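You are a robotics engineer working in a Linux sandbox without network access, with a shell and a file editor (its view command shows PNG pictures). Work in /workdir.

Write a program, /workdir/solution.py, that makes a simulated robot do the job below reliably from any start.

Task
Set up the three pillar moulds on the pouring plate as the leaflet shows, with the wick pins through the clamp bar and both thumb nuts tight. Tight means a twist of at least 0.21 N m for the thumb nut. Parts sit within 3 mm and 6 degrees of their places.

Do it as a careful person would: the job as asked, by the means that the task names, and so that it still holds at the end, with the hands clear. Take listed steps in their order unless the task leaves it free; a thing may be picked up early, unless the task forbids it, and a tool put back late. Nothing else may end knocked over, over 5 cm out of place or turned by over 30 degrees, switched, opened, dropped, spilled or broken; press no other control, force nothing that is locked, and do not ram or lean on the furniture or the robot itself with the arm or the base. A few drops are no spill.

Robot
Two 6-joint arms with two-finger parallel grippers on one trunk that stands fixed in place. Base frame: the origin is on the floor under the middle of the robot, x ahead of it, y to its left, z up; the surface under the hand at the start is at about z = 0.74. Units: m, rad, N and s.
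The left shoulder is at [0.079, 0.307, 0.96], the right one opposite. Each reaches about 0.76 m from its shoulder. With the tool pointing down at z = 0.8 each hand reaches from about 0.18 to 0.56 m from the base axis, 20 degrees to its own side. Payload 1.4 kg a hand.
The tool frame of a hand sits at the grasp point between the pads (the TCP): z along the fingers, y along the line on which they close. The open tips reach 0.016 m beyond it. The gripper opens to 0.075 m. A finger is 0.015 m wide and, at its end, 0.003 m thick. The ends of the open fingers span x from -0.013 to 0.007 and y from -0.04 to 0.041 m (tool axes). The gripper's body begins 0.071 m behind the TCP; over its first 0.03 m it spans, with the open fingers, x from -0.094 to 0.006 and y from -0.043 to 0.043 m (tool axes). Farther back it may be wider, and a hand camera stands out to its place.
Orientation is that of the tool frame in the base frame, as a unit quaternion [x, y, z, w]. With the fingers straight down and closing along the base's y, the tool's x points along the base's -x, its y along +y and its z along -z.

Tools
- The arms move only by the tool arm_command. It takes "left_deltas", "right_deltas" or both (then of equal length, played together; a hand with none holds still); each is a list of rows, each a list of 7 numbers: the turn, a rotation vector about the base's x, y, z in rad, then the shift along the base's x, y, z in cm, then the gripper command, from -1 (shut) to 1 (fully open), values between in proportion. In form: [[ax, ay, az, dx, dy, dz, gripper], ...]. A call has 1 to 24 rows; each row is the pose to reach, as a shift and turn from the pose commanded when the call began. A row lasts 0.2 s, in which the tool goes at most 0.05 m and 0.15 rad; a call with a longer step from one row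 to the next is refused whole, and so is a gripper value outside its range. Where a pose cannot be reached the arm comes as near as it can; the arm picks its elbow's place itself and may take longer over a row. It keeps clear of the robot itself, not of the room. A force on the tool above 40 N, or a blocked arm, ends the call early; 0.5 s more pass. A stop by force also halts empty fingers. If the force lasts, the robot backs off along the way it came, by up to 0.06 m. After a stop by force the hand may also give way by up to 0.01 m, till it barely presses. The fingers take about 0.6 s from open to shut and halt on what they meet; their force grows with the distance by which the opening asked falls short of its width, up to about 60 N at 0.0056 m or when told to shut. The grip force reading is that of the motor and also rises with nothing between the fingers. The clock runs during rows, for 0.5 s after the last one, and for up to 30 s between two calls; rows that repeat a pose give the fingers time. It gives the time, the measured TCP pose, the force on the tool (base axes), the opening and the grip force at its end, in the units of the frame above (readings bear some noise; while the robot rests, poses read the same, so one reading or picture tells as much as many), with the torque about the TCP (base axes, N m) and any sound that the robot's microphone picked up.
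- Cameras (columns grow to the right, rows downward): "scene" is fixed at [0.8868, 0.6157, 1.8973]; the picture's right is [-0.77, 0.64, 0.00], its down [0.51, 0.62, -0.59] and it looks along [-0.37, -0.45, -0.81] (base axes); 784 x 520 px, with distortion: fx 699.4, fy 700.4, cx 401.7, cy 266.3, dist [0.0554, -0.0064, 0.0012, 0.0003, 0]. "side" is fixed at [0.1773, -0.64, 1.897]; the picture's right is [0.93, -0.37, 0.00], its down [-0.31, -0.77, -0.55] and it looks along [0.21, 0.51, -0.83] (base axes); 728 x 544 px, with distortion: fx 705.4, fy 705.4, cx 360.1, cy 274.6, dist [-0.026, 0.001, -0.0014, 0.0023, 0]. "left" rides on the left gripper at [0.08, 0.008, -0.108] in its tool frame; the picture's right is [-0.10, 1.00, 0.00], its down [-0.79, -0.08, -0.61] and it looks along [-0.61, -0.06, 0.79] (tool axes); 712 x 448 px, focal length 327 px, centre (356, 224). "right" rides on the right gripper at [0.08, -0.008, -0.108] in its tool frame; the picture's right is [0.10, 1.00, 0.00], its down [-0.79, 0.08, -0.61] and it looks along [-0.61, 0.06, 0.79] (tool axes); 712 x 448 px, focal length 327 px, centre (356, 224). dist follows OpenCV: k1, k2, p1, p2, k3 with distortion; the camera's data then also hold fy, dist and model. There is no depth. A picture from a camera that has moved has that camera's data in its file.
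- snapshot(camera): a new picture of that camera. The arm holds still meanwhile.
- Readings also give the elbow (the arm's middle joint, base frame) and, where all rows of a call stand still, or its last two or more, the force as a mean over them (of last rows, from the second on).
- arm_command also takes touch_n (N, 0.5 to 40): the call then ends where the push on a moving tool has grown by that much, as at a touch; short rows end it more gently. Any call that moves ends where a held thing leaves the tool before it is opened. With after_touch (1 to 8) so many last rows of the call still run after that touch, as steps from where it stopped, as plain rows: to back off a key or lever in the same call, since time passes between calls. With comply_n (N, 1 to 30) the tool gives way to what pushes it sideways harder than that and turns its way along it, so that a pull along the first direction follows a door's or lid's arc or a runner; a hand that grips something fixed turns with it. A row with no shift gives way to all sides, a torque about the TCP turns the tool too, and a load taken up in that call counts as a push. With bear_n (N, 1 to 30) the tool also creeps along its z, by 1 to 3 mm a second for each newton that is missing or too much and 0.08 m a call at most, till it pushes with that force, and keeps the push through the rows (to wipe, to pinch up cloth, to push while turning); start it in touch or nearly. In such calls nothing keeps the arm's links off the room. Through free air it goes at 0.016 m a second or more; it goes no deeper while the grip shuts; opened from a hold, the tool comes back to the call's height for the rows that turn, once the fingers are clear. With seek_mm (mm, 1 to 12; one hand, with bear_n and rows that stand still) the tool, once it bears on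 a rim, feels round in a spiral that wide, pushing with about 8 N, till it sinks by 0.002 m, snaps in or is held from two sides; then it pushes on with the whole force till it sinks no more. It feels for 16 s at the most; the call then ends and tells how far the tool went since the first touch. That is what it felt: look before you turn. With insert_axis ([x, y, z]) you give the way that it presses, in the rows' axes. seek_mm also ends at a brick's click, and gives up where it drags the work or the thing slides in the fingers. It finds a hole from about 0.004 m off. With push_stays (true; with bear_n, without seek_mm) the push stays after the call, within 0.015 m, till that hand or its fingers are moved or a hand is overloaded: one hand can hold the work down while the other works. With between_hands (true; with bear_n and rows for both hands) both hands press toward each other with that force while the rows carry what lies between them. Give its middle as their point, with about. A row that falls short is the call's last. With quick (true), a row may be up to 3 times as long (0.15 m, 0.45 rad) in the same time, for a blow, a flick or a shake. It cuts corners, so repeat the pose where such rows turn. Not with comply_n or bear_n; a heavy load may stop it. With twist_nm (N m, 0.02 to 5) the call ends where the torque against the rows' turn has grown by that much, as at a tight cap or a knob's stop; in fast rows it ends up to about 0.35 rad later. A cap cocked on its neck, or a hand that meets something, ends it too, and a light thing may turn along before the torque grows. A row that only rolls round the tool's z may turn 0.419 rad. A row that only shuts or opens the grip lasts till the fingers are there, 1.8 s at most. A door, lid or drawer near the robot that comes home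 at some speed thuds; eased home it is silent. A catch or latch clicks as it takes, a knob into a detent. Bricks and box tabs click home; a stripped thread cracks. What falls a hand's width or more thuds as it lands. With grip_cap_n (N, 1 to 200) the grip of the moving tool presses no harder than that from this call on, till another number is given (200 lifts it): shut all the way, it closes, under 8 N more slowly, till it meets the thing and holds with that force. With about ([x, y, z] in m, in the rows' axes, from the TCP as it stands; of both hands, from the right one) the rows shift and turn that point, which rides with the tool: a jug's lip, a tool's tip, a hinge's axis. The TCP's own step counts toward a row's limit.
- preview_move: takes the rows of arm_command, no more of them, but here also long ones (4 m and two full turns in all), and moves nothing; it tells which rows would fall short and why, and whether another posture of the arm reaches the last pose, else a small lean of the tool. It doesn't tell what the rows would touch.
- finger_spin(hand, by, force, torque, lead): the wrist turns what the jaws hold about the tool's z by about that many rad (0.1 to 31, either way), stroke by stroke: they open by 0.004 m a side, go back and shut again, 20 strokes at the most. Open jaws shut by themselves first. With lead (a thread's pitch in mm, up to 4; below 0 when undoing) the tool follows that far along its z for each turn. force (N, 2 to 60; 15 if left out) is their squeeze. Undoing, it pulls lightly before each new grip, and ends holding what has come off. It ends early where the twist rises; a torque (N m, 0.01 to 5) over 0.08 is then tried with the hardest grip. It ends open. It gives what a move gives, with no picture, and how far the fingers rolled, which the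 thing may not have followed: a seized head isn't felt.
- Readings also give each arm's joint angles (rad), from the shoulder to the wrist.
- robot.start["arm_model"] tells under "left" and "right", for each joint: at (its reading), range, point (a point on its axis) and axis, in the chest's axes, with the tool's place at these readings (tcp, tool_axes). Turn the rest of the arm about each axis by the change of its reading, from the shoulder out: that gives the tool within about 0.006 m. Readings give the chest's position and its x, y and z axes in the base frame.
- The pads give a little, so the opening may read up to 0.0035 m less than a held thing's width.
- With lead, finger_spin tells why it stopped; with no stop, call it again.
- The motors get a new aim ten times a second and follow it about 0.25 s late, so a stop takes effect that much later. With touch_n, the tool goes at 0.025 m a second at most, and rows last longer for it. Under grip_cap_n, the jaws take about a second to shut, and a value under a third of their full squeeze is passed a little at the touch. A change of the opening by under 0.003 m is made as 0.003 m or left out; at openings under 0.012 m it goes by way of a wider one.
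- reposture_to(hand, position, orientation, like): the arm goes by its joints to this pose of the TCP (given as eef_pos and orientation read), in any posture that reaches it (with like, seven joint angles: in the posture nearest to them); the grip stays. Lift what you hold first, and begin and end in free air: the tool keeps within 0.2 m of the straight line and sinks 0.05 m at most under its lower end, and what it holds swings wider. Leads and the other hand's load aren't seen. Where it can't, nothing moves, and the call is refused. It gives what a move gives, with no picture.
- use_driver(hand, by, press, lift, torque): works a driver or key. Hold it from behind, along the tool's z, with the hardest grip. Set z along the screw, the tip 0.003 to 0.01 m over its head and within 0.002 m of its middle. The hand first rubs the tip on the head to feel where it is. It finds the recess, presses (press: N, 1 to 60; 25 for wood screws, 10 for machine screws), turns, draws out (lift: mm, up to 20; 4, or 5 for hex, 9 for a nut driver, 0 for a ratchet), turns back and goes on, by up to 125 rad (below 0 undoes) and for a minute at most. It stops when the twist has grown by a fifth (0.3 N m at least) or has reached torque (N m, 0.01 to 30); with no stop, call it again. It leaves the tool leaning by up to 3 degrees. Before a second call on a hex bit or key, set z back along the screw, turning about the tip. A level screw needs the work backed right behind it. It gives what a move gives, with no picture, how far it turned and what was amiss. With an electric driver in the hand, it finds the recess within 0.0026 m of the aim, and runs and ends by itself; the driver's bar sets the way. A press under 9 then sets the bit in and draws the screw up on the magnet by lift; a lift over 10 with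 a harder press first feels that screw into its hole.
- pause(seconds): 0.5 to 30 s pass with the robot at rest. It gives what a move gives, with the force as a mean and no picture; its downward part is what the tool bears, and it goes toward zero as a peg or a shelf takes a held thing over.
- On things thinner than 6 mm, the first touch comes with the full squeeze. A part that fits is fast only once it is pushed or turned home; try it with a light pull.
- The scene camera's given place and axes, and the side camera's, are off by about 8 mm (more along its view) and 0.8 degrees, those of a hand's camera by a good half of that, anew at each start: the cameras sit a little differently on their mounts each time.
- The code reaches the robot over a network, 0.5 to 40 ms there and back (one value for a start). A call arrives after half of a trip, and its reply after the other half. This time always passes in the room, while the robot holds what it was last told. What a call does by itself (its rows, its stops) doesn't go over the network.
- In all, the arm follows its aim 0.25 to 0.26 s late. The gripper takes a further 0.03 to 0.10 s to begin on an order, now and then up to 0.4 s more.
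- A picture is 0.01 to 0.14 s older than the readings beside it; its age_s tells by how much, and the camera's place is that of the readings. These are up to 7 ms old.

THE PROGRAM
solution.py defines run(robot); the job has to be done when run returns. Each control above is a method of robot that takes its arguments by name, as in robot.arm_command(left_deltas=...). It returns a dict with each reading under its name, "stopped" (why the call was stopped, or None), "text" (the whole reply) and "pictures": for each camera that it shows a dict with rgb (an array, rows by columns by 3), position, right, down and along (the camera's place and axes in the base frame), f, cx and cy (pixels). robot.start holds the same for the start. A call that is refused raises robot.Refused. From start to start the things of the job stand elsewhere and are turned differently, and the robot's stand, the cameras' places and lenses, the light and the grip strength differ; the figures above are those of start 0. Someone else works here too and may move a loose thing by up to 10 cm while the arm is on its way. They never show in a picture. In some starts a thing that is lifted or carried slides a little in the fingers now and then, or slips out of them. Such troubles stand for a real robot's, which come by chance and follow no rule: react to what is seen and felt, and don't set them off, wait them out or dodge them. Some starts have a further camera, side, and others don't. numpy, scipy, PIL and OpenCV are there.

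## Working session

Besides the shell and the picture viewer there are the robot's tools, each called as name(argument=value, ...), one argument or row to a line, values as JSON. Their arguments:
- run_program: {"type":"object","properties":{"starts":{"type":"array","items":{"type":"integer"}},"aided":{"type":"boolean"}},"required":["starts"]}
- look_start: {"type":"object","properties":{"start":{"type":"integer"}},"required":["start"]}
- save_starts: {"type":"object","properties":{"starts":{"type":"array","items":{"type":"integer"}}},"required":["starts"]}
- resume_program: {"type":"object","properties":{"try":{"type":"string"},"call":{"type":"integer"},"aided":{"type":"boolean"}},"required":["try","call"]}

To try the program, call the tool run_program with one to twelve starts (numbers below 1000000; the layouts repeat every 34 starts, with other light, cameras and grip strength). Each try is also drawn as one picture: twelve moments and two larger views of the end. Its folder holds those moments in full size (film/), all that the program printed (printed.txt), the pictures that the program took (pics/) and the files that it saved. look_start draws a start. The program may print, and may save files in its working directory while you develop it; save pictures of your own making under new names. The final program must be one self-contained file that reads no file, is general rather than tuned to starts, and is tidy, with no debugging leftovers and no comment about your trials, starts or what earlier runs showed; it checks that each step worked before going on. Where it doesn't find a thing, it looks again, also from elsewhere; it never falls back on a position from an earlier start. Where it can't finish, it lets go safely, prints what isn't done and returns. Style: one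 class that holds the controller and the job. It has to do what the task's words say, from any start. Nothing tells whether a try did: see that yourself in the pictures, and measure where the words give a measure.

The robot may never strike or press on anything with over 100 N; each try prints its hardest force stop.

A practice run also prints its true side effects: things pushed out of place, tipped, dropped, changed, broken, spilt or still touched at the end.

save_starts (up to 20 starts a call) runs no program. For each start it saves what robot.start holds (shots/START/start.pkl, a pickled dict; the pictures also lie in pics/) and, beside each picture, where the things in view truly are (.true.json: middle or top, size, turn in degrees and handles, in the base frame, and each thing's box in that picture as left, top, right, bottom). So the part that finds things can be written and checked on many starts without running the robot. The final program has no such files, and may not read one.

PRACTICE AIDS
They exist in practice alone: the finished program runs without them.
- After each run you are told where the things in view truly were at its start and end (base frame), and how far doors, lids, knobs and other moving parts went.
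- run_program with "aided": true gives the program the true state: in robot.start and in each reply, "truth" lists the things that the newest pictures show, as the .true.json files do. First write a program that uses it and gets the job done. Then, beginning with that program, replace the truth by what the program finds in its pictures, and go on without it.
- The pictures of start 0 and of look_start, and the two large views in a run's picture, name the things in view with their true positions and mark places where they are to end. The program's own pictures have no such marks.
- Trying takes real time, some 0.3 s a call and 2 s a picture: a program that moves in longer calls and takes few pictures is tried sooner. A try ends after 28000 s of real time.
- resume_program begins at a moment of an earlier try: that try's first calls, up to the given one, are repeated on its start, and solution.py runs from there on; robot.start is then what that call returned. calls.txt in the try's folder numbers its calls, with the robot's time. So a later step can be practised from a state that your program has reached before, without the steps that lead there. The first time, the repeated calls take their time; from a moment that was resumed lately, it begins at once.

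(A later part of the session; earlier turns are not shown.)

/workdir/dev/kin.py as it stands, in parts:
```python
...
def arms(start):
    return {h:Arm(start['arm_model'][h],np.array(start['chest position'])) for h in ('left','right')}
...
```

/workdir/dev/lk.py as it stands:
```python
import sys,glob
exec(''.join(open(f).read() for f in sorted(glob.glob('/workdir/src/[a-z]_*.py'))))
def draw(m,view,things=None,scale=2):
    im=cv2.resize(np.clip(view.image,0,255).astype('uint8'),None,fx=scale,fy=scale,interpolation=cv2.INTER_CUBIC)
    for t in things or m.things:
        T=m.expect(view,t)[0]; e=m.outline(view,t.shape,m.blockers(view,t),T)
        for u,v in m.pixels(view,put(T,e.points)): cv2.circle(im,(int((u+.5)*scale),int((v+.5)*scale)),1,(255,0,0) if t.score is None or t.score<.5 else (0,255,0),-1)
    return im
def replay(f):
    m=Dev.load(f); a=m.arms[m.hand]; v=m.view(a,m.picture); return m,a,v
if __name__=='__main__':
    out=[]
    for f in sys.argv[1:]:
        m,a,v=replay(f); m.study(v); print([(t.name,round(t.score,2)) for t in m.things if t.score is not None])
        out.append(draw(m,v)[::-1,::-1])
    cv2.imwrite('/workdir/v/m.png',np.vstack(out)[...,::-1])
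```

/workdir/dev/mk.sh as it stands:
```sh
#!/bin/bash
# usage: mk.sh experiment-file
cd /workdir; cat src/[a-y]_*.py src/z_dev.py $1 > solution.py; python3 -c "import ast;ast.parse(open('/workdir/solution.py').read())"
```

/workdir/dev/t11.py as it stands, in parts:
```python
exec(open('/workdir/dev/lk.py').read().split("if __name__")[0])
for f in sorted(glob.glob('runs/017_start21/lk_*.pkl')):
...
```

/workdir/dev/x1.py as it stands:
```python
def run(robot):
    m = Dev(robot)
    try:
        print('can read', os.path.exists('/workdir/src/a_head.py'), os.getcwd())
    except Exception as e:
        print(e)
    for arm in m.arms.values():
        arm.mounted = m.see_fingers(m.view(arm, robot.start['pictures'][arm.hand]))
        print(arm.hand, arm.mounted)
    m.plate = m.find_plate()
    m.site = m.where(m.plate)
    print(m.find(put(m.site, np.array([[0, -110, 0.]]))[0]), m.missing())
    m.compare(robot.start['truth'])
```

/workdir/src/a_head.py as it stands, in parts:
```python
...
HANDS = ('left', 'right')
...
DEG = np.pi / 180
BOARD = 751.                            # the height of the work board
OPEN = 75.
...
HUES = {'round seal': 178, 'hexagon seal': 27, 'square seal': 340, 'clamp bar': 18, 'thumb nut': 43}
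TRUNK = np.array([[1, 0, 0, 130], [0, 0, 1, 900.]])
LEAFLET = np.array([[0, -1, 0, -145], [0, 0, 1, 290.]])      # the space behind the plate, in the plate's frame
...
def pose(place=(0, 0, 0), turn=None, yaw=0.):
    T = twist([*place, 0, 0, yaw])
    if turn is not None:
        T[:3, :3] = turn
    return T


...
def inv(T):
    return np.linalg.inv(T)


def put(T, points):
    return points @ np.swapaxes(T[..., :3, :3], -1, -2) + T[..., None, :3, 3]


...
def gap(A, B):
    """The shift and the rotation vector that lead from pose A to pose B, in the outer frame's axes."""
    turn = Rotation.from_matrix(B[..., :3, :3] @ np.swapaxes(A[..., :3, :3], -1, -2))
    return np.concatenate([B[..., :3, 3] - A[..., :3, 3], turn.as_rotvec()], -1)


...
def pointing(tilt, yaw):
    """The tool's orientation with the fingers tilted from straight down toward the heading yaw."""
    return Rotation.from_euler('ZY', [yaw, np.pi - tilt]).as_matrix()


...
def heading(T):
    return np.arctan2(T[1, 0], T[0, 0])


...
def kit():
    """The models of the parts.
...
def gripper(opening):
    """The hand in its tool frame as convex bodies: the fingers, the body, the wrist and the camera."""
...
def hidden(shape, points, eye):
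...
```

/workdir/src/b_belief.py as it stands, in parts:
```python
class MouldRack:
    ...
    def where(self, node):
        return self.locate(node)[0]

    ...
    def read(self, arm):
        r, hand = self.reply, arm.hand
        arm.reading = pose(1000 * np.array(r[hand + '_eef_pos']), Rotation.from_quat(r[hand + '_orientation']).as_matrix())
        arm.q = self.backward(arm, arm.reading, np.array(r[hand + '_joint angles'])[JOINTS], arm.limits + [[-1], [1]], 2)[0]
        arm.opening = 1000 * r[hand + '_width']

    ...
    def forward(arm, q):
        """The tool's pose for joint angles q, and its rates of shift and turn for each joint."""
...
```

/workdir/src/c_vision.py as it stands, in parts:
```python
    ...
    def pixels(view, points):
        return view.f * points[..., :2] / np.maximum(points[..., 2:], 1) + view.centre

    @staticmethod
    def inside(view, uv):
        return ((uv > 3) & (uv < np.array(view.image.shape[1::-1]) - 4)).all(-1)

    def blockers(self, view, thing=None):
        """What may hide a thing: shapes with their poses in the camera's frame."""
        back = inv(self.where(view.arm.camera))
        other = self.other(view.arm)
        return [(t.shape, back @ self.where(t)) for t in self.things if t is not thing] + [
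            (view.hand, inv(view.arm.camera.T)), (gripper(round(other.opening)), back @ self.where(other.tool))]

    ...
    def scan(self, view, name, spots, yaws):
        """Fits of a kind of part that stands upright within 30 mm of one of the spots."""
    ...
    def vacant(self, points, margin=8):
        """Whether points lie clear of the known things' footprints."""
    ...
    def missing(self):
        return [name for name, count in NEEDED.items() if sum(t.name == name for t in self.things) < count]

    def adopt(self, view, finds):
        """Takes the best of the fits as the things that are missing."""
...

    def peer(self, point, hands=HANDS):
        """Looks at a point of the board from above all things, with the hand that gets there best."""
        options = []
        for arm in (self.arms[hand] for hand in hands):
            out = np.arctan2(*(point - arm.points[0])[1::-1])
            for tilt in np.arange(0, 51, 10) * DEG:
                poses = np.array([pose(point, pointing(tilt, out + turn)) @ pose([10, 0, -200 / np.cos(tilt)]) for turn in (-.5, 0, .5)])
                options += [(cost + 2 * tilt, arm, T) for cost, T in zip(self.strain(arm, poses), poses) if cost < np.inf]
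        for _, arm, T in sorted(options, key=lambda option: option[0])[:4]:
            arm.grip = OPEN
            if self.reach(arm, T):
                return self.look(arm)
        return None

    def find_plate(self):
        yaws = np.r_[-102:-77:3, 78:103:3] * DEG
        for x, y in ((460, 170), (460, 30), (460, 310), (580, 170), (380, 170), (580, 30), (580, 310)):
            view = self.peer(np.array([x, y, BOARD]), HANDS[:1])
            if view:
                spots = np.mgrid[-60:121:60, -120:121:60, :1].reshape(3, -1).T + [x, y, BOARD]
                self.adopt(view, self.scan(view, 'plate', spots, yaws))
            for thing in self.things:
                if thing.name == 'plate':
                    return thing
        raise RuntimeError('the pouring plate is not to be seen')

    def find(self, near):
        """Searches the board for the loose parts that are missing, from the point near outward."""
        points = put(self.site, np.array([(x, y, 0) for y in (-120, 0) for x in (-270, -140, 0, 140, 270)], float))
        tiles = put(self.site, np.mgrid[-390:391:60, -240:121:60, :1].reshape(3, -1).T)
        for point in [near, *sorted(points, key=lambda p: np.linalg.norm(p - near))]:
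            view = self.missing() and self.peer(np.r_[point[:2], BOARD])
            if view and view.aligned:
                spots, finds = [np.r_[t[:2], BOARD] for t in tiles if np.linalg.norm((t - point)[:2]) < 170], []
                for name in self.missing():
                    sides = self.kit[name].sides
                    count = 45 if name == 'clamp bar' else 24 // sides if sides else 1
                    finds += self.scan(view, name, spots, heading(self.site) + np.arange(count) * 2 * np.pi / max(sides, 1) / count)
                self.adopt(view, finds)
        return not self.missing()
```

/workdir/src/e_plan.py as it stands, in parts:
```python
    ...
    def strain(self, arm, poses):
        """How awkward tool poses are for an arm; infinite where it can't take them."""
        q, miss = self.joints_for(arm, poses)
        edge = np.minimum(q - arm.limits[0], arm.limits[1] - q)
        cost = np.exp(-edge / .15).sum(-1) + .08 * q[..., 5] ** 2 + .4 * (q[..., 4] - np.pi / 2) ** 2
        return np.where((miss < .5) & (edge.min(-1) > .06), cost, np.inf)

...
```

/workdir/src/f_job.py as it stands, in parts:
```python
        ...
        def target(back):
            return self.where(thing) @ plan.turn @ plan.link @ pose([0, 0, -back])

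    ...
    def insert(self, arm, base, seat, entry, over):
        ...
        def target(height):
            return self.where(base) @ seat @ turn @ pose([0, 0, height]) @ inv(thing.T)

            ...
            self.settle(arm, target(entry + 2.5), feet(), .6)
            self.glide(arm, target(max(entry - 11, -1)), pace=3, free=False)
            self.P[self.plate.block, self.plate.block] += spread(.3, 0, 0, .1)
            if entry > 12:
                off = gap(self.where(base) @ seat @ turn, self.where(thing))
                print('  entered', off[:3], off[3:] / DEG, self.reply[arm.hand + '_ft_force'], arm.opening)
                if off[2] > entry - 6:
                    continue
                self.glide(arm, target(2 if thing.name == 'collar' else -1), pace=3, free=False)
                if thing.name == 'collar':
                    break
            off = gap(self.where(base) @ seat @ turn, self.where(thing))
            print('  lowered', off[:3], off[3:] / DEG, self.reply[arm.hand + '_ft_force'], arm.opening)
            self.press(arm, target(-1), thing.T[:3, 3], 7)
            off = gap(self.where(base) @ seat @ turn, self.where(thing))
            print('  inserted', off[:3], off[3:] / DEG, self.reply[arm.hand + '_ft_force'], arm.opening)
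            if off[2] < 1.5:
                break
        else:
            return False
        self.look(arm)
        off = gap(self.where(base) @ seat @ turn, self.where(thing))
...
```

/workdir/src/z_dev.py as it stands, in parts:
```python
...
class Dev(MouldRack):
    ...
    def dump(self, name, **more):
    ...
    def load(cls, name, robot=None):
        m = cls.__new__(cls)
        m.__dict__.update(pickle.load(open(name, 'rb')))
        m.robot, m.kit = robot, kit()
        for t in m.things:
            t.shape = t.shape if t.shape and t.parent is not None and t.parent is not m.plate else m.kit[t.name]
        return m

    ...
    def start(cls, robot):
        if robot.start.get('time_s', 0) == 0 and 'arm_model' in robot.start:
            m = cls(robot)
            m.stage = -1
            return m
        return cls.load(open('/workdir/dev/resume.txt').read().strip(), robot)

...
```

```bash
cd /workdir; cat runs/019_start21/printed.txt | cut -c1-220
```

```text
  look 284 right t=435.2 al=True [-0.1  0.1  0.1] [-0.1 -0.1 -0.3] ppl0.72 cba0.68 cco0.69 tnu0.68 0.2
  finds [] 1
  look 286 right t=437.3 al=True [-0.2  0.1 -0.1] [ 0.   0.1 -0. ] ppl0.68 cba0.65 cco0.72 tnu0.68 0.2
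  finds [] 2
  look 288 right t=440.0 al=True [1.5 0.6 0. ] [-0.1  0.2  0.3] ppl0.70 cba0.68 stu0.69 tnu0.66 tnu0.67 0.2
  finds [] 2
  look 290 right t=443.5 al=True [ 0.7 -0.4 -0.5] [ 0.1 -0.1 -0.1] ppl0.69 cba0.64 stu0.69 rtu0.66 0.2
  finds [] 3
  look 292 right t=446.2 al=True [-0.6  0.1 -0.1] [0.1 0.1 0.1] ppl0.70 cba0.66 stu0.68 rtu0.68 htu0.68 0.3
  finds [] 4
  look 296 left t=459.2 al=True [ 1.1 -0.2  1.2] [-0.  -0.1  0.1] ppl0.71 cba0.68 stu0.71 rtu0.64 htu0.72 0.2
  finds [] 4
  look 298 left t=462.0 al=True [-0.3 -0.2 -0.3] [-0.1  0.2 -0.2] ppl0.68 cba0.71 stu0.71 rtu0.63 htu0.71 0.3
  finds [] 5
  look 300 left t=465.4 al=True [-0.2  0.1  0.4] [ 0.1 -0.1 -0.1] ppl0.69 cba0.70 stu0.67 htu0.69 0.3
  finds [] 6
  look 302 left t=468.1 al=True [ 0.2  0.3 -0.1] [-0.1  0.1  0.1] ppl0.69 cba0.72 stu0.70 rtu0.65 htu0.70 0.3
  finds [] 6
  look 304 left t=471.6 al=True [ 0.2 -0.1 -0. ] [ 0.1 -0.2  0. ] ppl0.67 cba0.70 rtu0.67 htu0.69 0.2
  finds [] 7
  look 306 left t=474.1 al=True [-0.3  0.9  0. ] [0.  0.2 0.1] ppl0.67 cba0.65 htu0.72 0.2
  finds [] 8
collar plan 2.426222571309977 left 29.999999999999996
  look 309 left t=482.9 al=True [-0.4 -0.  -0.2] [ 0. -0. -0.] cco0.72 tnu0.66 tnu0.70 0.2
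  look 311 left t=484.7 al=True [-0.8 -1.1 -0.3] [-0.1  0.  -0.1] cco0.72 tnu0.66 tnu0.68 0.2
  settle True 2 [[0.1, 0.6, -0.0]] sag [ 2.  4. -9. -0.  4.  2.] fr [3. 6. 4. 5. 3. 2.]
  jaws 0 20.8 37.4 488.2
  look 318 left t=496.7 al=True [-0.1  0.5  0.7] [-0.  0.  0.] ppl0.62 cba0.72 rtu0.63 htu0.73 cco0.61 0.4
  look 320 left t=498.5 al=True [0.3 1.2 0.1] [-0.   0.   0.1] ppl0.66 cba0.69 rtu0.57 htu0.71 cco0.69 0.3
  settle True 2 [[-0.0, -0.4, 0.3], [-0.0, -0.4, 0.3]] sag [ 3. -1. -2. -1.  4.  3.] fr [3. 7. 4. 4. 3. 3.]
  entered [ 0.02  0.25 11.15] [0.11 0.27 0.07] [-0.3, 0.2, 1.2] 20.8
  look 325 left t=503.6 al=True [-0.  -0.2  0. ] [-0.  -0.  -0.1] ppl0.60 cba0.71 rtu0.62 htu0.70 cco0.71 0.3
  seen at [ 0.4  -0.3   1.81] [-0.02  0.24 -0.04]
  jaws 28 27.9 0.1 505.6
  look 329 left t=507.5 al=True [-0.  -0.2 -0.2] [-0.  0.  0.] ppl0.64 cba0.71 stu0.66 rtu0.61 htu0.70 cco0.70 0.2
  released at [0.37 1.26 0.26] [-0.03  0.06 90.  ]
CHECKPOINT stage 11 call 329 t=507.5 cpu=10
  look 332 right t=517.2 al=True [ 0.2 -0.2  0.1] [-0.2 -0.2 -0.3] ppl0.71 cba0.68 tnu0.67 0.2
  finds [] 11
  look 334 right t=519.1 al=True [ 0.2  0.1 -0.1] [0.  0.  0.1] ppl0.70 cba0.67 tnu0.67 0.1
  finds [] 11
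  look 336 right t=521.7 al=True [0.1 0.3 0.1] [-0.   0.1  0.2] ppl0.71 cba0.69 stu0.71 tnu0.66 tnu0.66 0.2
  finds [] 12
  look 338 right t=525.0 al=True [ 0.1 -0.3 -0.2] [ 0.  -0.1 -0.2] ppl0.69 cba0.65 stu0.69 rtu0.67 0.2
  finds [] 12
  look 340 right t=527.7 al=True [-0.4  0.  -0.2] [0.1 0.1 0.2] ppl0.71 cba0.65 stu0.68 rtu0.68 htu0.67 0.2
  finds [] 13
  look 344 left t=540.5 al=True [-0.2 -0.2  0.1] [ 0.  -0.2  0. ] ppl0.71 cba0.70 stu0.69 rtu0.63 htu0.71 cco0.46 0.3
  finds [] 14
  look 346 left t=543.5 al=True [ 0.  -0.5 -0.2] [-0.   0.2 -0.3] ppl0.68 cba0.71 stu0.70 rtu0.65 htu0.70 cco0.48 0.3
  finds [] 14
  look 348 left t=547.0 al=True [-0.3 -0.2  0.3] [ 0.1 -0.1  0. ] ppl0.69 cba0.70 stu0.68 htu0.69 cco0.49 0.2
  finds [] 15
  look 350 left t=549.5 al=True [-0.1  0.2 -0.4] [-0.1  0.1  0.1] ppl0.68 cba0.72 stu0.70 rtu0.67 htu0.70 cco0.56 0.4
  finds [] 16
  look 352 left t=553.0 al=True [0.1 0.3 0.3] [ 0.1 -0.1 -0.1] ppl0.67 cba0.68 rtu0.66 htu0.70 cco0.43 0.2
  finds [] 16
  look 354 left t=555.5 al=True [-0.1  0.8 -0.1] [-0.   0.   0.2] ppl0.66 cba0.68 htu0.72 cco0.43 0.2
  finds [] 17
Traceback (most recent call last):
  File "solution.py", line 1163, in run
    job()
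    ~~~^^
  File "solution.py", line 1000, in mount
    thing = min((t for t in self.things if t.name == name and t.parent is None), key=lambda t: np.linalg.norm(self.where(t)[:3, 3] - self.where(base)[:3, 3]))
ValueError: min() iterable argument is empty
```

```bash
cd /workdir; python3 dev/lk.py runs/019_start21/lk_329.pkl runs/019_start21/lk_286.pkl
```

```text
[('plate', np.float64(0.64)), ('clamp bar', np.float64(0.71)), ('square tube', np.float64(0.66)), ('round tube', np.float64(0.61)), ('hexagon tube', np.float64(0.7)), ('collar', np.float64(0.7))]
[('plate', np.float64(0.68)), ('clamp bar', np.float64(0.65)), ('collar', np.float64(0.72)), ('thumb nut', np.float64(0.68))]
```

View /workdir/v/m.png

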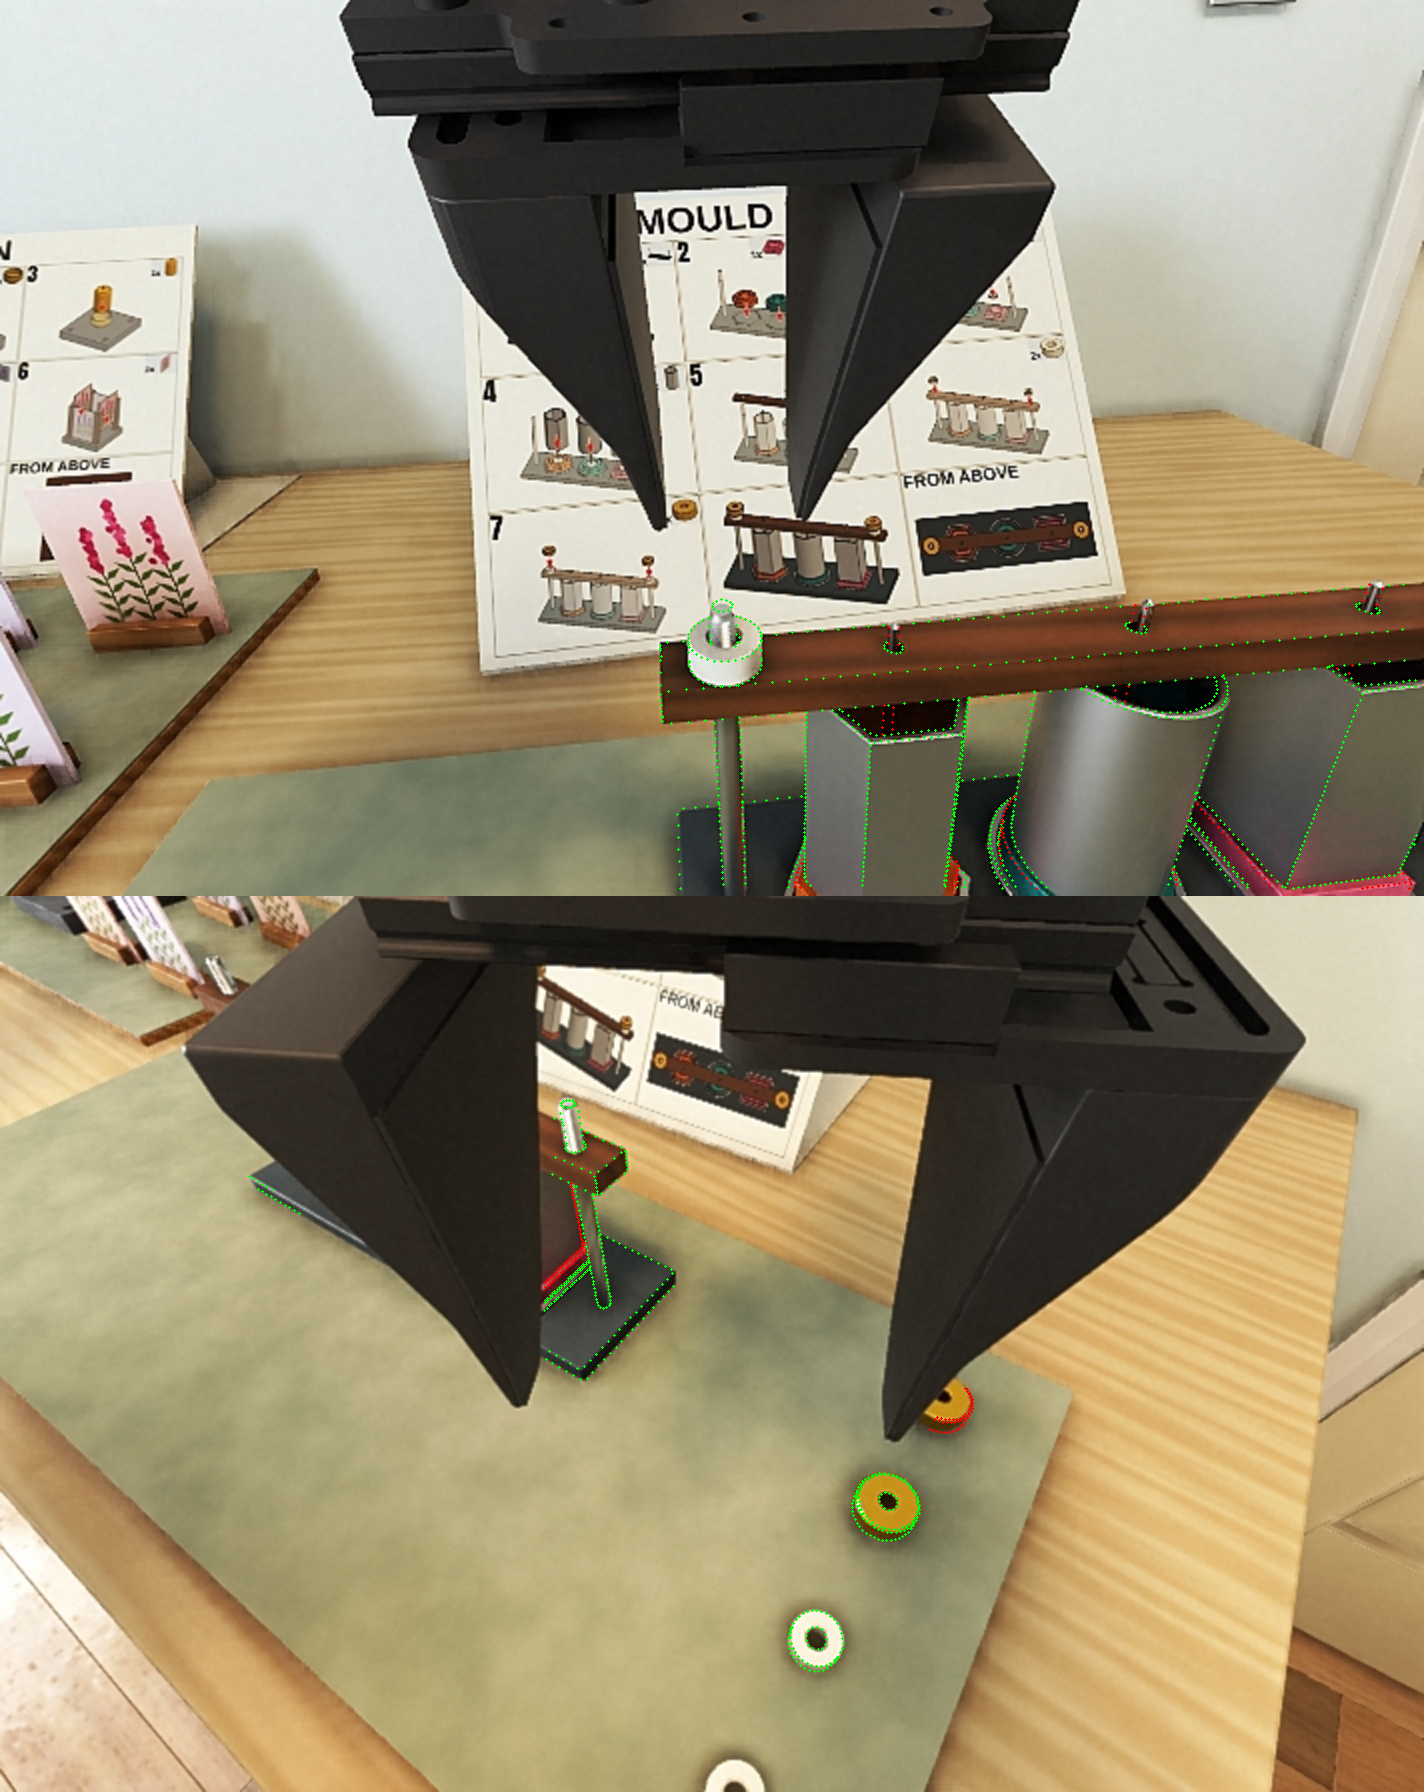

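```bash
cd /workdir; python3 - <<'E'
p='src/c_vision.py'; s=open(p).read()
old=s[s.index('    def find(self, near):'):]
new='''    def in_sight(self, view, points):
        """Which points of the base frame a picture shows, well inside its frame and not too far off."""
        camera = self.where(view.arm.camera)
        seen = put(inv(camera), points)
        shown = (seen[:, 2] > 20) & self.inside(view, self.pixels(view, seen), 22) & (np.linalg.norm(seen, axis=1) < 400)
        for shape, U in self.blockers(view):
            shown &= ~hidden(shape, put(inv(U), seen), inv(U)[:3, 3])
        return shown

    def find(self, near):
        """Searches the board for the loose parts that are missing, from the point near outward."""
        tiles = put(self.site, np.mgrid[-360:361:60, -210:91:60, :1].reshape(3, -1).T) * [1, 1, 0] + [0, 0, BOARD]
        for turns in ((-.5, 0, .5), (-1.3, -1, 1, 1.3)):
            unseen, point = self.vacant(tiles, -20), np.r_[near[:2], BOARD]
            while self.missing() and unseen.any():
                view = self.peer(point, turns)
                if view and view.aligned:
                    shown = self.in_sight(view, tiles + [0, 0, 5])
                    self.adopt(view, [find for name in self.missing() for find in self.scan(view, name, tiles[shown], self.headings(name))])
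                    unseen &= ~shown
                unseen &= np.linalg.norm(tiles - point, axis=1) > 45
                costs = np.linalg.norm(tiles - point, axis=1) + .5 * np.linalg.norm(tiles - near, axis=1)
                first = tiles[np.where(unseen, costs, np.inf).argmin()]
                point = tiles[unseen & (np.linalg.norm(tiles - first, axis=1) < 130)].mean(0) if unseen.any() else point
                unseen &= (tiles != first).any(1) | (np.linalg.norm(first - point) < 45)
        return not self.missing()

    def headings(self, name):
        sides = self.kit[name].sides
        count = 45 if name == 'clamp bar' else 24 // sides if sides else 1
        return heading(self.site) + np.arange(count) * 2 * np.pi / max(sides, 1) / count
'''
s=s.replace(old,new)
s=s.replace('''    def inside(view, uv):
        return ((uv > 3) & (uv < np.array(view.image.shape[1::-1]) - 4)).all(-1)''','''    def inside(view, uv, margin=3):
        return ((uv > margin) & (uv < np.array(view.image.shape[1::-1]) - 1 - margin)).all(-1)''')
s=s.replace("def peer(self, point, hands=HANDS):","def peer(self, point, turns=(-.5, 0, .5), hands=HANDS):").replace("for turn in (-.5, 0, .5)])","for turn in turns])").replace("self.peer(np.array([x, y, BOARD]), HANDS[:1])","self.peer(np.array([x, y, BOARD]), hands=HANDS[:1])")
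open(p,'w').write(s)
p='src/f_job.py'; s=open(p).read()
s=s.replace("target(2 if thing.name == 'collar' else -1)","target(-1)")
open(p,'w').write(s)
E
dev/mk.sh dev/x6.py; echo /workdir/runs/019_start21/ck_329.pkl > dev/resume.txt
```

```text
(no output)
```

resume_program(
  try="019_start21",
  call=329,
  aided=true,
)

```text
start 21: the program crashed; ended at 526 s after 10 calls; force stops 0; side effects: none; picture: runs/020_start21/film.png
truly, at the start (base frame, m): pouring plate middle [0.455, 0.129, 0.822], turned -89.0 degrees; hexagon seal middle [0.391, 0.358, 0.761], turned -89.0 degrees; wick pin middle [0.49, 0.45, 0.805], turned -89.0 degrees; hexagon mould tube middle [0.3, -0.104, 0.793], turned -89.0 degrees; round seal middle [0.291, 0.356, 0.761], turned -89.0 degrees; wick pin middle [0.39, 0.448, 0.805], turned -89.0 degrees; round mould tube middle [0.5, -0.1, 0.793], turned -89.0 degrees; square seal middle [0.491, 0.36, 0.761], turned -89.0 degrees; wick pin middle [0.29, 0.446, 0.805], turned -89.0 degrees; square mould tube middle [0.4, -0.102, 0.793], turned -89.0 degrees; clamp bar middle [0.305, 0.126, 0.757], turned -89.0 degrees; nylon collar middle [0.301, -0.194, 0.755], turned -89.0 degrees; nylon collar middle [0.366, -0.193, 0.755], turned -89.0 degrees; thumb nut middle [0.436, -0.191, 0.758], turned -89.0 degrees; thumb nut middle [0.506, -0.19, 0.758], turned -89.0 degrees; lavender pane middle [0.553, 0.62, 0.807], turned -90.0 degrees
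truly, at the end (base frame, m): pouring plate middle [0.455, 0.129, 0.822], turned -89.0 degrees; hexagon seal middle [0.454, 0.207, 0.773], turned -149.0 degrees; wick pin middle [0.454, 0.207, 0.829], turned -154.0 degrees; hexagon mould tube middle [0.454, 0.207, 0.818], turned -89.0 degrees; round seal middle [0.455, 0.13, 0.774], turned -178.0 degrees; wick pin middle [0.455, 0.128, 0.83], turned -142.0 degrees; round mould tube middle [0.455, 0.129, 0.818], turned -68.0 degrees; square seal middle [0.457, 0.051, 0.773], turned -89.0 degrees; wick pin middle [0.456, 0.051, 0.829], turned -146.0 degrees; square mould tube middle [0.457, 0.051, 0.817], turned 2.0 degrees; clamp bar middle [0.455, 0.128, 0.867], turned -89.0 degrees; nylon collar middle [0.301, -0.194, 0.755], turned -89.0 degrees; nylon collar middle [0.453, 0.259, 0.88], turned -30.0 degrees; thumb nut middle [0.436, -0.191, 0.758], turned -89.0 degrees; thumb nut middle [0.506, -0.19, 0.758], turned -89.0 degrees; pillar mould work board middle [0.395, 0.128, 0.745], turned -89.0 degrees
  look 332 right t=517.1 al=True [ 0.4 -0.3  0.1] [-0.2 -0.1 -0.2] ppl0.71 cba0.67 tnu0.66 0.1
  finds [] 1
  look 334 right t=519.7 al=True [-0.3  0.3  0.3] [ 0.2 -0.   0.2] ppl0.70 0.1
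  finds [('collar', 0.72, [295.0, -193.0]), ('collar', 0.72, [295.0, -193.0])] 2
collar plan 2.069544378901395 right 20.0
  look 336 right t=523.1 al=True [-0.  -0.3  0.2] [-0.1 -0.   0.1] ppl0.72 cba0.61 tnu0.69 cco0.71 0.1
  look 338 right t=524.8 al=True [-0.3 -0.1  0.8] [ 0.2  0.  -0.1] ppl0.73 tnu0.68 cco0.71 0.1
   ! 339 arm_command None {'right hand out of reach, approached as far as the arm can': "row 1 (row 1: the arm would meet the robot's body; short by 0.008 m and 0.017 rad)"}
  settle False 1 [[-7.8, -1.8, 15.8]] sag [-2.  1.  1. -6. -2. -3.] fr [3. 5. 3. 4. 2. 1.]
Traceback (most recent call last):
  File "solution.py", line 1180, in run
    job()
    ~~~^^
  File "solution.py", line 1021, in mount
    raise RuntimeError(name)
RuntimeError: collar
```

```bash
cd /workdir; cat runs/020_start21/printed.txt | cut -c1-220 | head -32
```

```text
  look 332 right t=517.1 al=True [ 0.4 -0.3  0.1] [-0.2 -0.1 -0.2] ppl0.71 cba0.67 tnu0.66 0.1
  finds [] 1
  look 334 right t=519.7 al=True [-0.3  0.3  0.3] [ 0.2 -0.   0.2] ppl0.70 0.1
  finds [('collar', 0.72, [295.0, -193.0]), ('collar', 0.72, [295.0, -193.0])] 2
collar plan 2.069544378901395 right 20.0
  look 336 right t=523.1 al=True [-0.  -0.3  0.2] [-0.1 -0.   0.1] ppl0.72 cba0.61 tnu0.69 cco0.71 0.1
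  look 338 right t=524.8 al=True [-0.3 -0.1  0.8] [ 0.2  0.  -0.1] ppl0.73 tnu0.68 cco0.71 0.1
   ! 339 arm_command None {'right hand out of reach, approached as far as the arm can': "row 1 (row 1: the arm would meet the robot's body; short by 0.008 m and 0.017 rad)"}
  settle False 1 [[-7.8, -1.8, 15.8]] sag [-2.  1.  1. -6. -2. -3.] fr [3. 5. 3. 4. 2. 1.]
Traceback (most recent call last):
  File "solution.py", line 1180, in run
    job()
    ~~~^^
  File "solution.py", line 1021, in mount
    raise RuntimeError(name)
RuntimeError: collar
```

```bash
cd /workdir; cat > dev/x7.py <<'E'


def run(robot):
    m = Dev.start(robot)
    out = []
    for hand, ys in (('right', (-300, -190, -50)), ('left', (0, 120, 250, 350, 480))):
        arm = m.arms[hand]
        for y in ys:
            for z in (762, 810):
                for tilt, yaw in ((0, 0), (20, 0), (40, 0), (20, 50), (20, -50), (0, 90), (0, -90), (10, 180)):
                    if z > 800 and (tilt, yaw) not in ((20, 0), (40, 0)):
                        continue
                    poses = np.array([pose([x, y, z], pointing(tilt * DEG, yaw * DEG)) for x in 400 - 10 * np.arange(24)])
                    steps = gap(arm.aim, poses)
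                    rows = np.c_[steps[:, 3:], steps[:, :3] / 10, np.ones(len(steps))]
                    try:
                        r = robot.preview_move(**{hand + '_deltas': rows.tolist()})
                        txt = r['text']
                    except Exception as e:
                        txt = 'EXC ' + str(e)
                    out.append((hand, y, z, tilt, yaw, txt))
    pickle.dump(out, open('prev.pkl', 'wb'))
    print(out[1], r.keys())
E
dev/mk.sh dev/x7.py
```

```text
(no output)
```

run_program(
  starts=[21],
)

```text
start 21: the program ran to its end; ended at 3 s after 80 calls; force stops 0; side effects: none; picture: runs/021_start21/film.png
truly, at the start (base frame, m): pouring plate middle [0.455, 0.129, 0.822], turned -89.0 degrees; hexagon seal middle [0.391, 0.358, 0.761], turned -89.0 degrees; wick pin middle [0.49, 0.45, 0.805], turned -89.0 degrees; hexagon mould tube middle [0.3, -0.104, 0.793], turned -89.0 degrees; round seal middle [0.291, 0.356, 0.761], turned -89.0 degrees; wick pin middle [0.39, 0.448, 0.805], turned -89.0 degrees; round mould tube middle [0.5, -0.1, 0.793], turned -89.0 degrees; square seal middle [0.491, 0.36, 0.761], turned -89.0 degrees; wick pin middle [0.29, 0.446, 0.805], turned -89.0 degrees; square mould tube middle [0.4, -0.102, 0.793], turned -89.0 degrees; clamp bar middle [0.305, 0.126, 0.757], turned -89.0 degrees; nylon collar middle [0.301, -0.194, 0.755], turned -89.0 degrees; nylon collar middle [0.366, -0.193, 0.755], turned -89.0 degrees; thumb nut middle [0.436, -0.191, 0.758], turned -89.0 degrees; thumb nut middle [0.506, -0.19, 0.758], turned -89.0 degrees; lavender pane middle [0.553, 0.62, 0.807], turned -90.0 degrees
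truly, at the end (base frame, m): pouring plate middle [0.455, 0.129, 0.822], turned -89.0 degrees; hexagon seal middle [0.391, 0.358, 0.761], turned -89.0 degrees; wick pin middle [0.49, 0.45, 0.805], turned -89.0 degrees; hexagon mould tube middle [0.3, -0.104, 0.793], turned -89.0 degrees; round seal middle [0.291, 0.356, 0.761], turned -89.0 degrees; wick pin middle [0.39, 0.448, 0.805], turned -89.0 degrees; round mould tube middle [0.5, -0.1, 0.793], turned -89.0 degrees; square seal middle [0.491, 0.36, 0.761], turned -89.0 degrees; wick pin middle [0.29, 0.446, 0.805], turned -89.0 degrees; square mould tube middle [0.4, -0.102, 0.793], turned -89.0 degrees; clamp bar middle [0.305, 0.126, 0.757], turned -89.0 degrees; nylon collar middle [0.301, -0.194, 0.755], turned -89.0 degrees; nylon collar middle [0.366, -0.193, 0.755], turned -89.0 degrees; thumb nut middle [0.436, -0.191, 0.758], turned -89.0 degrees; thumb nut middle [0.506, -0.19, 0.758], turned -89.0 degrees; lavender pane middle [0.553, 0.62, 0.807], turned -90.0 degrees
('right', -300, 762, 20, 0, "right hand would fall short: row 12, 13, 14, 15, 16, 17, 18, 19, 20, 21, 22, 23, 24 (row 12: the arm would meet the robot's body; short by 0.012 m and 0.0 rad; no clear posture reaches the last pose from here)") dict_keys(['stopped', 'text', 'left hand would fall short', 'pictures'])
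```

```bash
cd /workdir; cat > dev/t12.py <<'E'
exec(open('/workdir/dev/lk.py').read().split("if __name__")[0])
import re
hand=gripper(75)
for h,y,z,tilt,yaw,txt in pickle.load(open('runs/021_start21/prev.pkl','rb')):
    mm=re.search(r'row (\d+): ([^;]*); short by ([\d.]+)',txt)
    if not mm: print(h,y,z,tilt,yaw,txt[:80]); continue
    x=400-10*(int(mm[1])-1)+1000*float(mm[3])
    P=put(pose([x,y,z],pointing(tilt*DEG,yaw*DEG)),hand.cloud)
    k=P[:,0].argmin()
    print(h,y,z,tilt,yaw,'x',x,mm[2][:40],P[k].round(),hand.cloud[k])
E
python3 dev/t12.py
```

```text
right -300 762 0 0 x 206.0 the arm would meet the robot's body [  97. -322.  880.] [ 109.  -22. -118.]
right -300 762 20 0 x 302.0 the arm would meet the robot's body [ 159. -322.  836.] [ 109.  -22. -118.]
right -300 762 40 0 x 320.0 the arm would meet the robot's body [ 161. -322.  782.] [ 109.  -22. -118.]
right -300 762 20 50 x 253.0 the arm would meet the robot's body [ 144. -395.  836.] [ 109.   22. -118.]
right -300 762 20 -50 x 267.0 the arm would meet the robot's body [ 158. -205.  836.] [ 109.  -22. -118.]
right -300 762 0 90 x 228.0 the arm would meet the robot's body [ 166. -310.  833.] [ 10.   62.5 -71. ]
right -300 762 0 -90 x 228.0 the arm would meet the robot's body [ 166. -290.  833.] [ 10.  -62.5 -71. ]
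right -300 762 10 180 x 470.0 joint 6 at its end (1 is at the shoulder [ 386. -262.  832.] [-95.  -37.5 -54. ]
right -300 810 20 0 x 241.0 the arm would meet the robot's body [  98. -322.  884.] [ 109.  -22. -118.]
right -300 810 40 0 x 321.0 the arm would meet the robot's body [ 162. -322.  830.] [ 109.  -22. -118.]
right -190 762 0 0 x 185.0 the arm would meet the robot's body [  76. -212.  880.] [ 109.  -22. -118.]
right -190 762 20 0 x 302.0 the arm would meet the robot's body [ 159. -212.  836.] [ 109.  -22. -118.]
right -190 762 40 0 x 320.0 the arm would meet the robot's body [ 161. -212.  782.] [ 109.  -22. -118.]
right -190 762 20 50 x 253.0 the arm would meet the robot's body [ 144. -285.  836.] [ 109.   22. -118.]
right -190 762 20 -50 x 267.0 the arm would meet the robot's body [158. -95. 836.] [ 109.  -22. -118.]
right -190 762 0 90 x 228.0 the arm would meet the robot's body [ 166. -200.  833.] [ 10.   62.5 -71. ]
right -190 762 0 -90 x 228.0 the arm would meet the robot's body [ 166. -180.  833.] [ 10.  -62.5 -71. ]
right -190 762 10 180 x 449.0 joint 6 at its end (1 is at the shoulder [ 365. -152.  832.] [-95.  -37.5 -54. ]
right -190 810 20 0 x 210.0 the arm would meet the robot's body [  67. -212.  884.] [ 109.  -22. -118.]
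right -190 810 40 0 x 321.0 the arm would meet the robot's body [ 162. -212.  830.] [ 109.  -22. -118.]
right -50 762 0 0 every row is in reach
right -50 762 20 0 x 303.0 the arm would meet the robot's body [160. -72. 836.] [ 109.  -22. -118.]
right -50 762 40 0 x 321.0 the arm would meet the robot's body [162. -72. 782.] [ 109.  -22. -118.]
right -50 762 20 50 x 253.0 the arm would meet the robot's body [ 144. -145.  836.] [ 109.   22. -118.]
right -50 762 20 -50 x 267.0 the arm would meet the robot's body [158.  45. 836.] [ 109.  -22. -118.]
right -50 762 0 90 x 228.0 the arm would meet the robot's body [166. -60. 833.] [ 10.   62.5 -71. ]
right -50 762 0 -90 x 407.0 joint 6 at its end (1 is at the shoulder [ 344. -145.  833.] [-95.  -62.5 -71. ]
right -50 762 10 180 x 436.0 joint 6 at its end (1 is at the shoulder [352. -12. 832.] [-95.  -37.5 -54. ]
right -50 810 20 0 x 189.0 the arm would meet the robot's body [ 46. -72. 884.] [ 109.  -22. -118.]
right -50 810 40 0 x 321.0 the arm would meet the robot's body [162. -72. 830.] [ 109.  -22. -118.]
left 0 762 0 0 every row is in reach
left 0 762 20 0 x 303.0 the arm would meet the robot's body [160. -22. 836.] [ 109.  -22. -118.]
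left 0 762 40 0 x 321.0 the arm would meet the robot's body [162. -22. 782.] [ 109.  -22. -118.]
left 0 762 20 50 x 267.0 the arm would meet the robot's body [158. -95. 836.] [ 109.   22. -118.]
left 0 762 20 -50 x 253.0 the arm would meet the robot's body [144.  95. 836.] [ 109.  -22. -118.]
left 0 762 0 90 x 434.0 joint 6 at its end (1 is at the shoulder [372.  95. 833.] [-95.   62.5 -71. ]
left 0 762 0 -90 x 228.0 the arm would meet the robot's body [166.  10. 833.] [ 10.  -62.5 -71. ]
left 0 762 10 180 x 618.0 joint 6 at its end (1 is at the shoulder [534. -61. 832.] [-95.   61.5 -54. ]
left 0 810 20 0 x 189.0 the arm would meet the robot's body [ 46. -22. 884.] [ 109.  -22. -118.]
left 0 810 40 0 x 323.0 the arm would meet the robot's body [164. -22. 830.] [ 109.  -22. -118.]
left 120 762 0 0 every row is in reach
left 120 762 20 0 x 302.0 the arm would meet the robot's body [159.  98. 836.] [ 109.  -22. -118.]
left 120 762 40 0 x 321.0 the arm would meet the robot's body [162.  98. 782.] [ 109.  -22. -118.]
left 120 762 20 50 x 268.0 the arm would meet the robot's body [159.  25. 836.] [ 109.   22. -118.]
left 120 762 20 -50 x 252.0 the arm would meet the robot's body [143. 215. 836.] [ 109.  -22. -118.]
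left 120 762 0 90 x 311.0 joint 6 at its end (1 is at the shoulder [248. 110. 833.] [ 10.   62.5 -71. ]
left 120 762 0 -90 x 228.0 the arm would meet the robot's body [166. 130. 833.] [ 10.  -62.5 -71. ]
left 120 762 10 180 x 553.0 joint 6 at its end (1 is at the shoulder [469. 158. 832.] [-95.  -37.5 -54. ]
left 120 810 20 0 x 188.0 the arm would meet the robot's body [ 45.  98. 884.] [ 109.  -22. -118.]
left 120 810 40 0 x 322.0 the arm would meet the robot's body [163.  98. 830.] [ 109.  -22. -118.]
left 250 762 0 0 x 202.0 the arm would meet the robot's body [ 93. 228. 880.] [ 109.  -22. -118.]
left 250 762 20 0 x 304.0 the arm would meet the robot's body [161. 228. 836.] [ 109.  -22. -118.]
left 250 762 40 0 x 322.0 the arm would meet the robot's body [163. 228. 782.] [ 109.  -22. -118.]
left 250 762 20 50 x 267.0 the arm would meet the robot's body [158. 155. 836.] [ 109.   22. -118.]
left 250 762 20 -50 x 253.0 the arm would meet the robot's body [144. 345. 836.] [ 109.  -22. -118.]
left 250 762 0 90 x 228.0 the arm would meet the robot's body [166. 240. 833.] [ 10.   62.5 -71. ]
left 250 762 0 -90 x 228.0 the arm would meet the robot's body [166. 260. 833.] [ 10.  -62.5 -71. ]
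left 250 762 10 180 x 496.0 joint 6 at its end (1 is at the shoulder [412. 288. 832.] [-95.  -37.5 -54. ]
left 250 810 20 0 x 235.0 the arm would meet the robot's body [ 92. 228. 884.] [ 109.  -22. -118.]
left 250 810 40 0 x 322.0 the arm would meet the robot's body [163. 228. 830.] [ 109.  -22. -118.]
left 350 762 0 0 x 201.0 the arm would meet the robot's body [ 92. 328. 880.] [ 109.  -22. -118.]
left 350 762 20 0 x 303.0 the arm would meet the robot's body [160. 328. 836.] [ 109.  -22. -118.]
left 350 762 40 0 x 320.0 the arm would meet the robot's body [161. 328. 782.] [ 109.  -22. -118.]
left 350 762 20 50 x 267.0 the arm would meet the robot's body [158. 255. 836.] [ 109.   22. -118.]
left 350 762 20 -50 x 239.0 the arm would meet the robot's body [130. 445. 836.] [ 109.  -22. -118.]
left 350 762 0 90 x 228.0 the arm would meet the robot's body [166. 340. 833.] [ 10.   62.5 -71. ]
left 350 762 0 -90 x 228.0 the arm would meet the robot's body [166. 360. 833.] [ 10.  -62.5 -71. ]
left 350 762 10 180 x 465.0 joint 6 at its end (1 is at the shoulder [381. 388. 832.] [-95.  -37.5 -54. ]
left 350 810 20 0 x 233.0 the arm would meet the robot's body [ 90. 328. 884.] [ 109.  -22. -118.]
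left 350 810 40 0 x 321.0 the arm would meet the robot's body [162. 328. 830.] [ 109.  -22. -118.]
left 480 762 0 0 every row is in reach
left 480 762 20 0 x 192.0 the arm would meet the robot's body [ 49. 458. 836.] [ 109.  -22. -118.]
left 480 762 40 0 x 210.0 the arm would meet the robot's body [ 51. 458. 782.] [ 109.  -22. -118.]
left 480 762 20 50 x 267.0 the arm would meet the robot's body [158. 385. 836.] [ 109.   22. -118.]
left 480 762 20 -50 x 207.0 the arm would meet the robot's body [ 98. 575. 836.] [ 109.  -22. -118.]
left 480 762 0 90 every row is in reach
left 480 762 0 -90 x 311.0 joint 6 at its end (1 is at the shoulder [248. 490. 833.] [ 10.  -62.5 -71. ]
left 480 762 10 180 x 442.0 joint 6 at its end (1 is at the shoulder [358. 518. 832.] [-95.  -37.5 -54. ]
left 480 810 20 0 x 189.0 the arm would meet the robot's body [ 46. 458. 884.] [ 109.  -22. -118.]
left 480 810 40 0 x 210.0 the arm would meet the robot's body [ 51. 458. 830.] [ 109.  -22. -118.]
```

```bash
cd /workdir; python3 - <<'E'
p='src/a_head.py'; s=open(p).read()
s=s.replace("TRUNK = np.array([[1, 0, 0, 130], [0, 0, 1, 900.]])","TRUNK = np.array([[1, 0, 0, 163], [0, 1, 0, 420], [0, -1, 0, 420], [0, 0, 1, 852.]])")
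open(p,'w').write(s)
p='src/e_plan.py'; s=open(p).read()
s=s.replace('''        return np.where((miss < .5) & (edge.min(-1) > .06), cost, np.inf)''','''        hand = put(self.forward(arm, q)[0], gripper(OPEN).cloud)
        clear = (hand @ TRUNK[:, :3].T - TRUNK[:, 3]).max(-1).min(-1)
        return np.where((miss < .5) & (edge.min(-1) > .06) & (clear > 6), cost + np.exp(-np.abs(clear) / 10), np.inf)''')
open(p,'w').write(s)
E
dev/mk.sh dev/x6.py; echo /workdir/runs/019_start21/ck_329.pkl > dev/resume.txt
```

```text
(no output)
```

resume_program(
  try="019_start21",
  call=329,
  aided=true,
)

```text
start 21: the program ran to its end; ended at 574 s after 42 calls; force stops 0; side effects: mr nut0 is still touched; picture: runs/022_start21/film.png
truly, at the start (base frame, m): pouring plate middle [0.455, 0.129, 0.822], turned -89.0 degrees; hexagon seal middle [0.391, 0.358, 0.761], turned -89.0 degrees; wick pin middle [0.49, 0.45, 0.805], turned -89.0 degrees; hexagon mould tube middle [0.3, -0.104, 0.793], turned -89.0 degrees; round seal middle [0.291, 0.356, 0.761], turned -89.0 degrees; wick pin middle [0.39, 0.448, 0.805], turned -89.0 degrees; round mould tube middle [0.5, -0.1, 0.793], turned -89.0 degrees; square seal middle [0.491, 0.36, 0.761], turned -89.0 degrees; wick pin middle [0.29, 0.446, 0.805], turned -89.0 degrees; square mould tube middle [0.4, -0.102, 0.793], turned -89.0 degrees; clamp bar middle [0.305, 0.126, 0.757], turned -89.0 degrees; nylon collar middle [0.301, -0.194, 0.755], turned -89.0 degrees; nylon collar middle [0.366, -0.193, 0.755], turned -89.0 degrees; thumb nut middle [0.436, -0.191, 0.758], turned -89.0 degrees; thumb nut middle [0.506, -0.19, 0.758], turned -89.0 degrees; lavender pane middle [0.553,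 0.62, 0.807], turned -90.0 degrees
truly, at the end (base frame, m): pouring plate middle [0.455, 0.129, 0.822], turned -89.0 degrees; hexagon seal middle [0.454, 0.207, 0.773], turned -149.0 degrees; wick pin middle [0.454, 0.207, 0.829], turned -154.0 degrees; hexagon mould tube middle [0.454, 0.207, 0.818], turned -89.0 degrees; round seal middle [0.455, 0.13, 0.774], turned -178.0 degrees; round mould tube middle [0.455, 0.129, 0.818], turned -68.0 degrees; square seal middle [0.457, 0.051, 0.773], turned -89.0 degrees; wick pin middle [0.456, 0.051, 0.829], turned -146.0 degrees; square mould tube middle [0.457, 0.051, 0.817], turned 2.0 degrees; clamp bar middle [0.455, 0.128, 0.867], turned -89.0 degrees; nylon collar middle [0.457, -0.001, 0.876], turned -121.0 degrees; nylon collar middle [0.453, 0.259, 0.88], turned -30.0 degrees; thumb nut middle [0.433, -0.185, 0.769], turned -89.0 degrees; thumb nut middle [0.506, -0.19, 0.758], turned -89.0 degrees; pillar mould work board middle [0.395, 0.128, 0.745], turned -89.0 degrees
 opening=27.900000000000002, aim=array([[  -0.75,   -0.64,    0.15,  245.2 ],
       [  -0.63,    0.76,    0.13,  455.88],
       [  -0.2 ,    0.  ,   -0.98, 1033.91],
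       [   0.  ,    0.  ,    0.  ,    1.  ]]), seen_at=array([[ -0.87,  -0.01,   0.49, 415.6 ],
       [ -0.02,   1.  ,   0.  , 257.9 ],
       [ -0.49,  -0.01,  -0.87, 951.8 ],
       [  0.  ,   0.  ,   0.  ,   1.  ]]), offset=namespace(T=array([ 0.01,  0.01, -0.01, -0.03,  0.02,  0.  ]), parent=None, block=slice(0, 6, None)), base=namespace(T=array([[  1.  ,   0.  ,  -0.01,  48.81],
       [ -0.  ,   1.  ,   0.  , 301.04],
       [  0.01,  -0.  ,   1.  , 916.7 ],
       [  0.  ,   0.  ,   0.  ,   1.  ]]), parent=None, block=slice(6, 12, None)), tool=namespace(T=array([[ 1.  ,  0.  ,  0.  ,  0.13],
       [-0.  ,  1.  , -0.  ,  0.79],
       [-0.  ,  0.  ,  1.  , -0.01],
       [ 0.  ,  0.  ,  0.  ,  1.  ]]), parent=namespace(T=array([[  1.  ,   0.  ,  -0.01,  48.81],
       [ -0.  ,   1.  ,   0.  , 301.04],
       [  0.01,  -0.  ,   1.  , 916.7 ],
       [  0.  ,   0.  ,   0.  ,   1.  ]]), parent=None, block=slice(6, 12, None)), block=slice(12, 18, None), hand='left'), camera=namespace(T=array([[  -0.09,   -0.79,   -0.61,   79.13],
       [   1.  ,   -0.07,   -0.06,   11.64],
       [   0.  ,   -0.61,    0.79, -109.15],
       [   0.  ,    0.  ,    0.  ,    1.  ]]), parent=namespace(T=array([[ 1.  ,  0.  ,  0.  ,  0.13],
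       [-0.  ,  1.  , -0.  ,  0.79],
       [-0.  ,  0.  ,  1.  , -0.01],
       [ 0.  ,  0.  ,  0.  ,  1.  ]]), parent=namespace(T=array([[  1.  ,   0.  ,  -0.01,  48.81],
       [ -0.  ,   1.  ,   0.  , 301.04],
       [  0.01,  -0.  ,   1.  , 916.7 ],
       [  0.  ,   0.  ,   0.  ,   1.  ]]), parent=None, block=slice(6, 12, None)), block=slice(12, 18, None), hand='left'), block=slice(18, 24, None))), link=array([[-0.77,  0.  ,  0.64, -5.31],
       [ 0.  ,  1.  ,  0.  ,  0.  ],
       [-0.64,  0.  , -0.77, 17.91],
       [ 0.  ,  0.  ,  0.  ,  1.  ]]), turn=array([[ 0.71, -0.71,  0.  ,  0.  ],
       [ 0.71,  0.71,  0.  ,  0.  ],
       [ 0.  ,  0.  ,  1.  ,  0.  ],
       [ 0.  ,  0.  ,  0.  ,  1.  ]]), tilt=np.float64(0.6981317007977318))
  look 361 left t=563.9 al=True [-0.2 -0.1 -0.2] [ 0.1 -0.1 -0. ] tnu0.65 tnu0.66 0.1
  look 363 left t=565.7 al=True [-1.7 -1.3 -0.6] [-0.   0.1 -0.1] tnu0.66 tnu0.64 0.1
  settle True 6 [[-0.6, 0.7, -2.1]] sag [ 1.  3. -6.  2.  3.  1.] fr [3. 7. 2. 2. 4. 2.]
  jaws 0 29.0 37.0 572.3
True
CHECKPOINT stage 20 call 371 t=573.7 cpu=5
```

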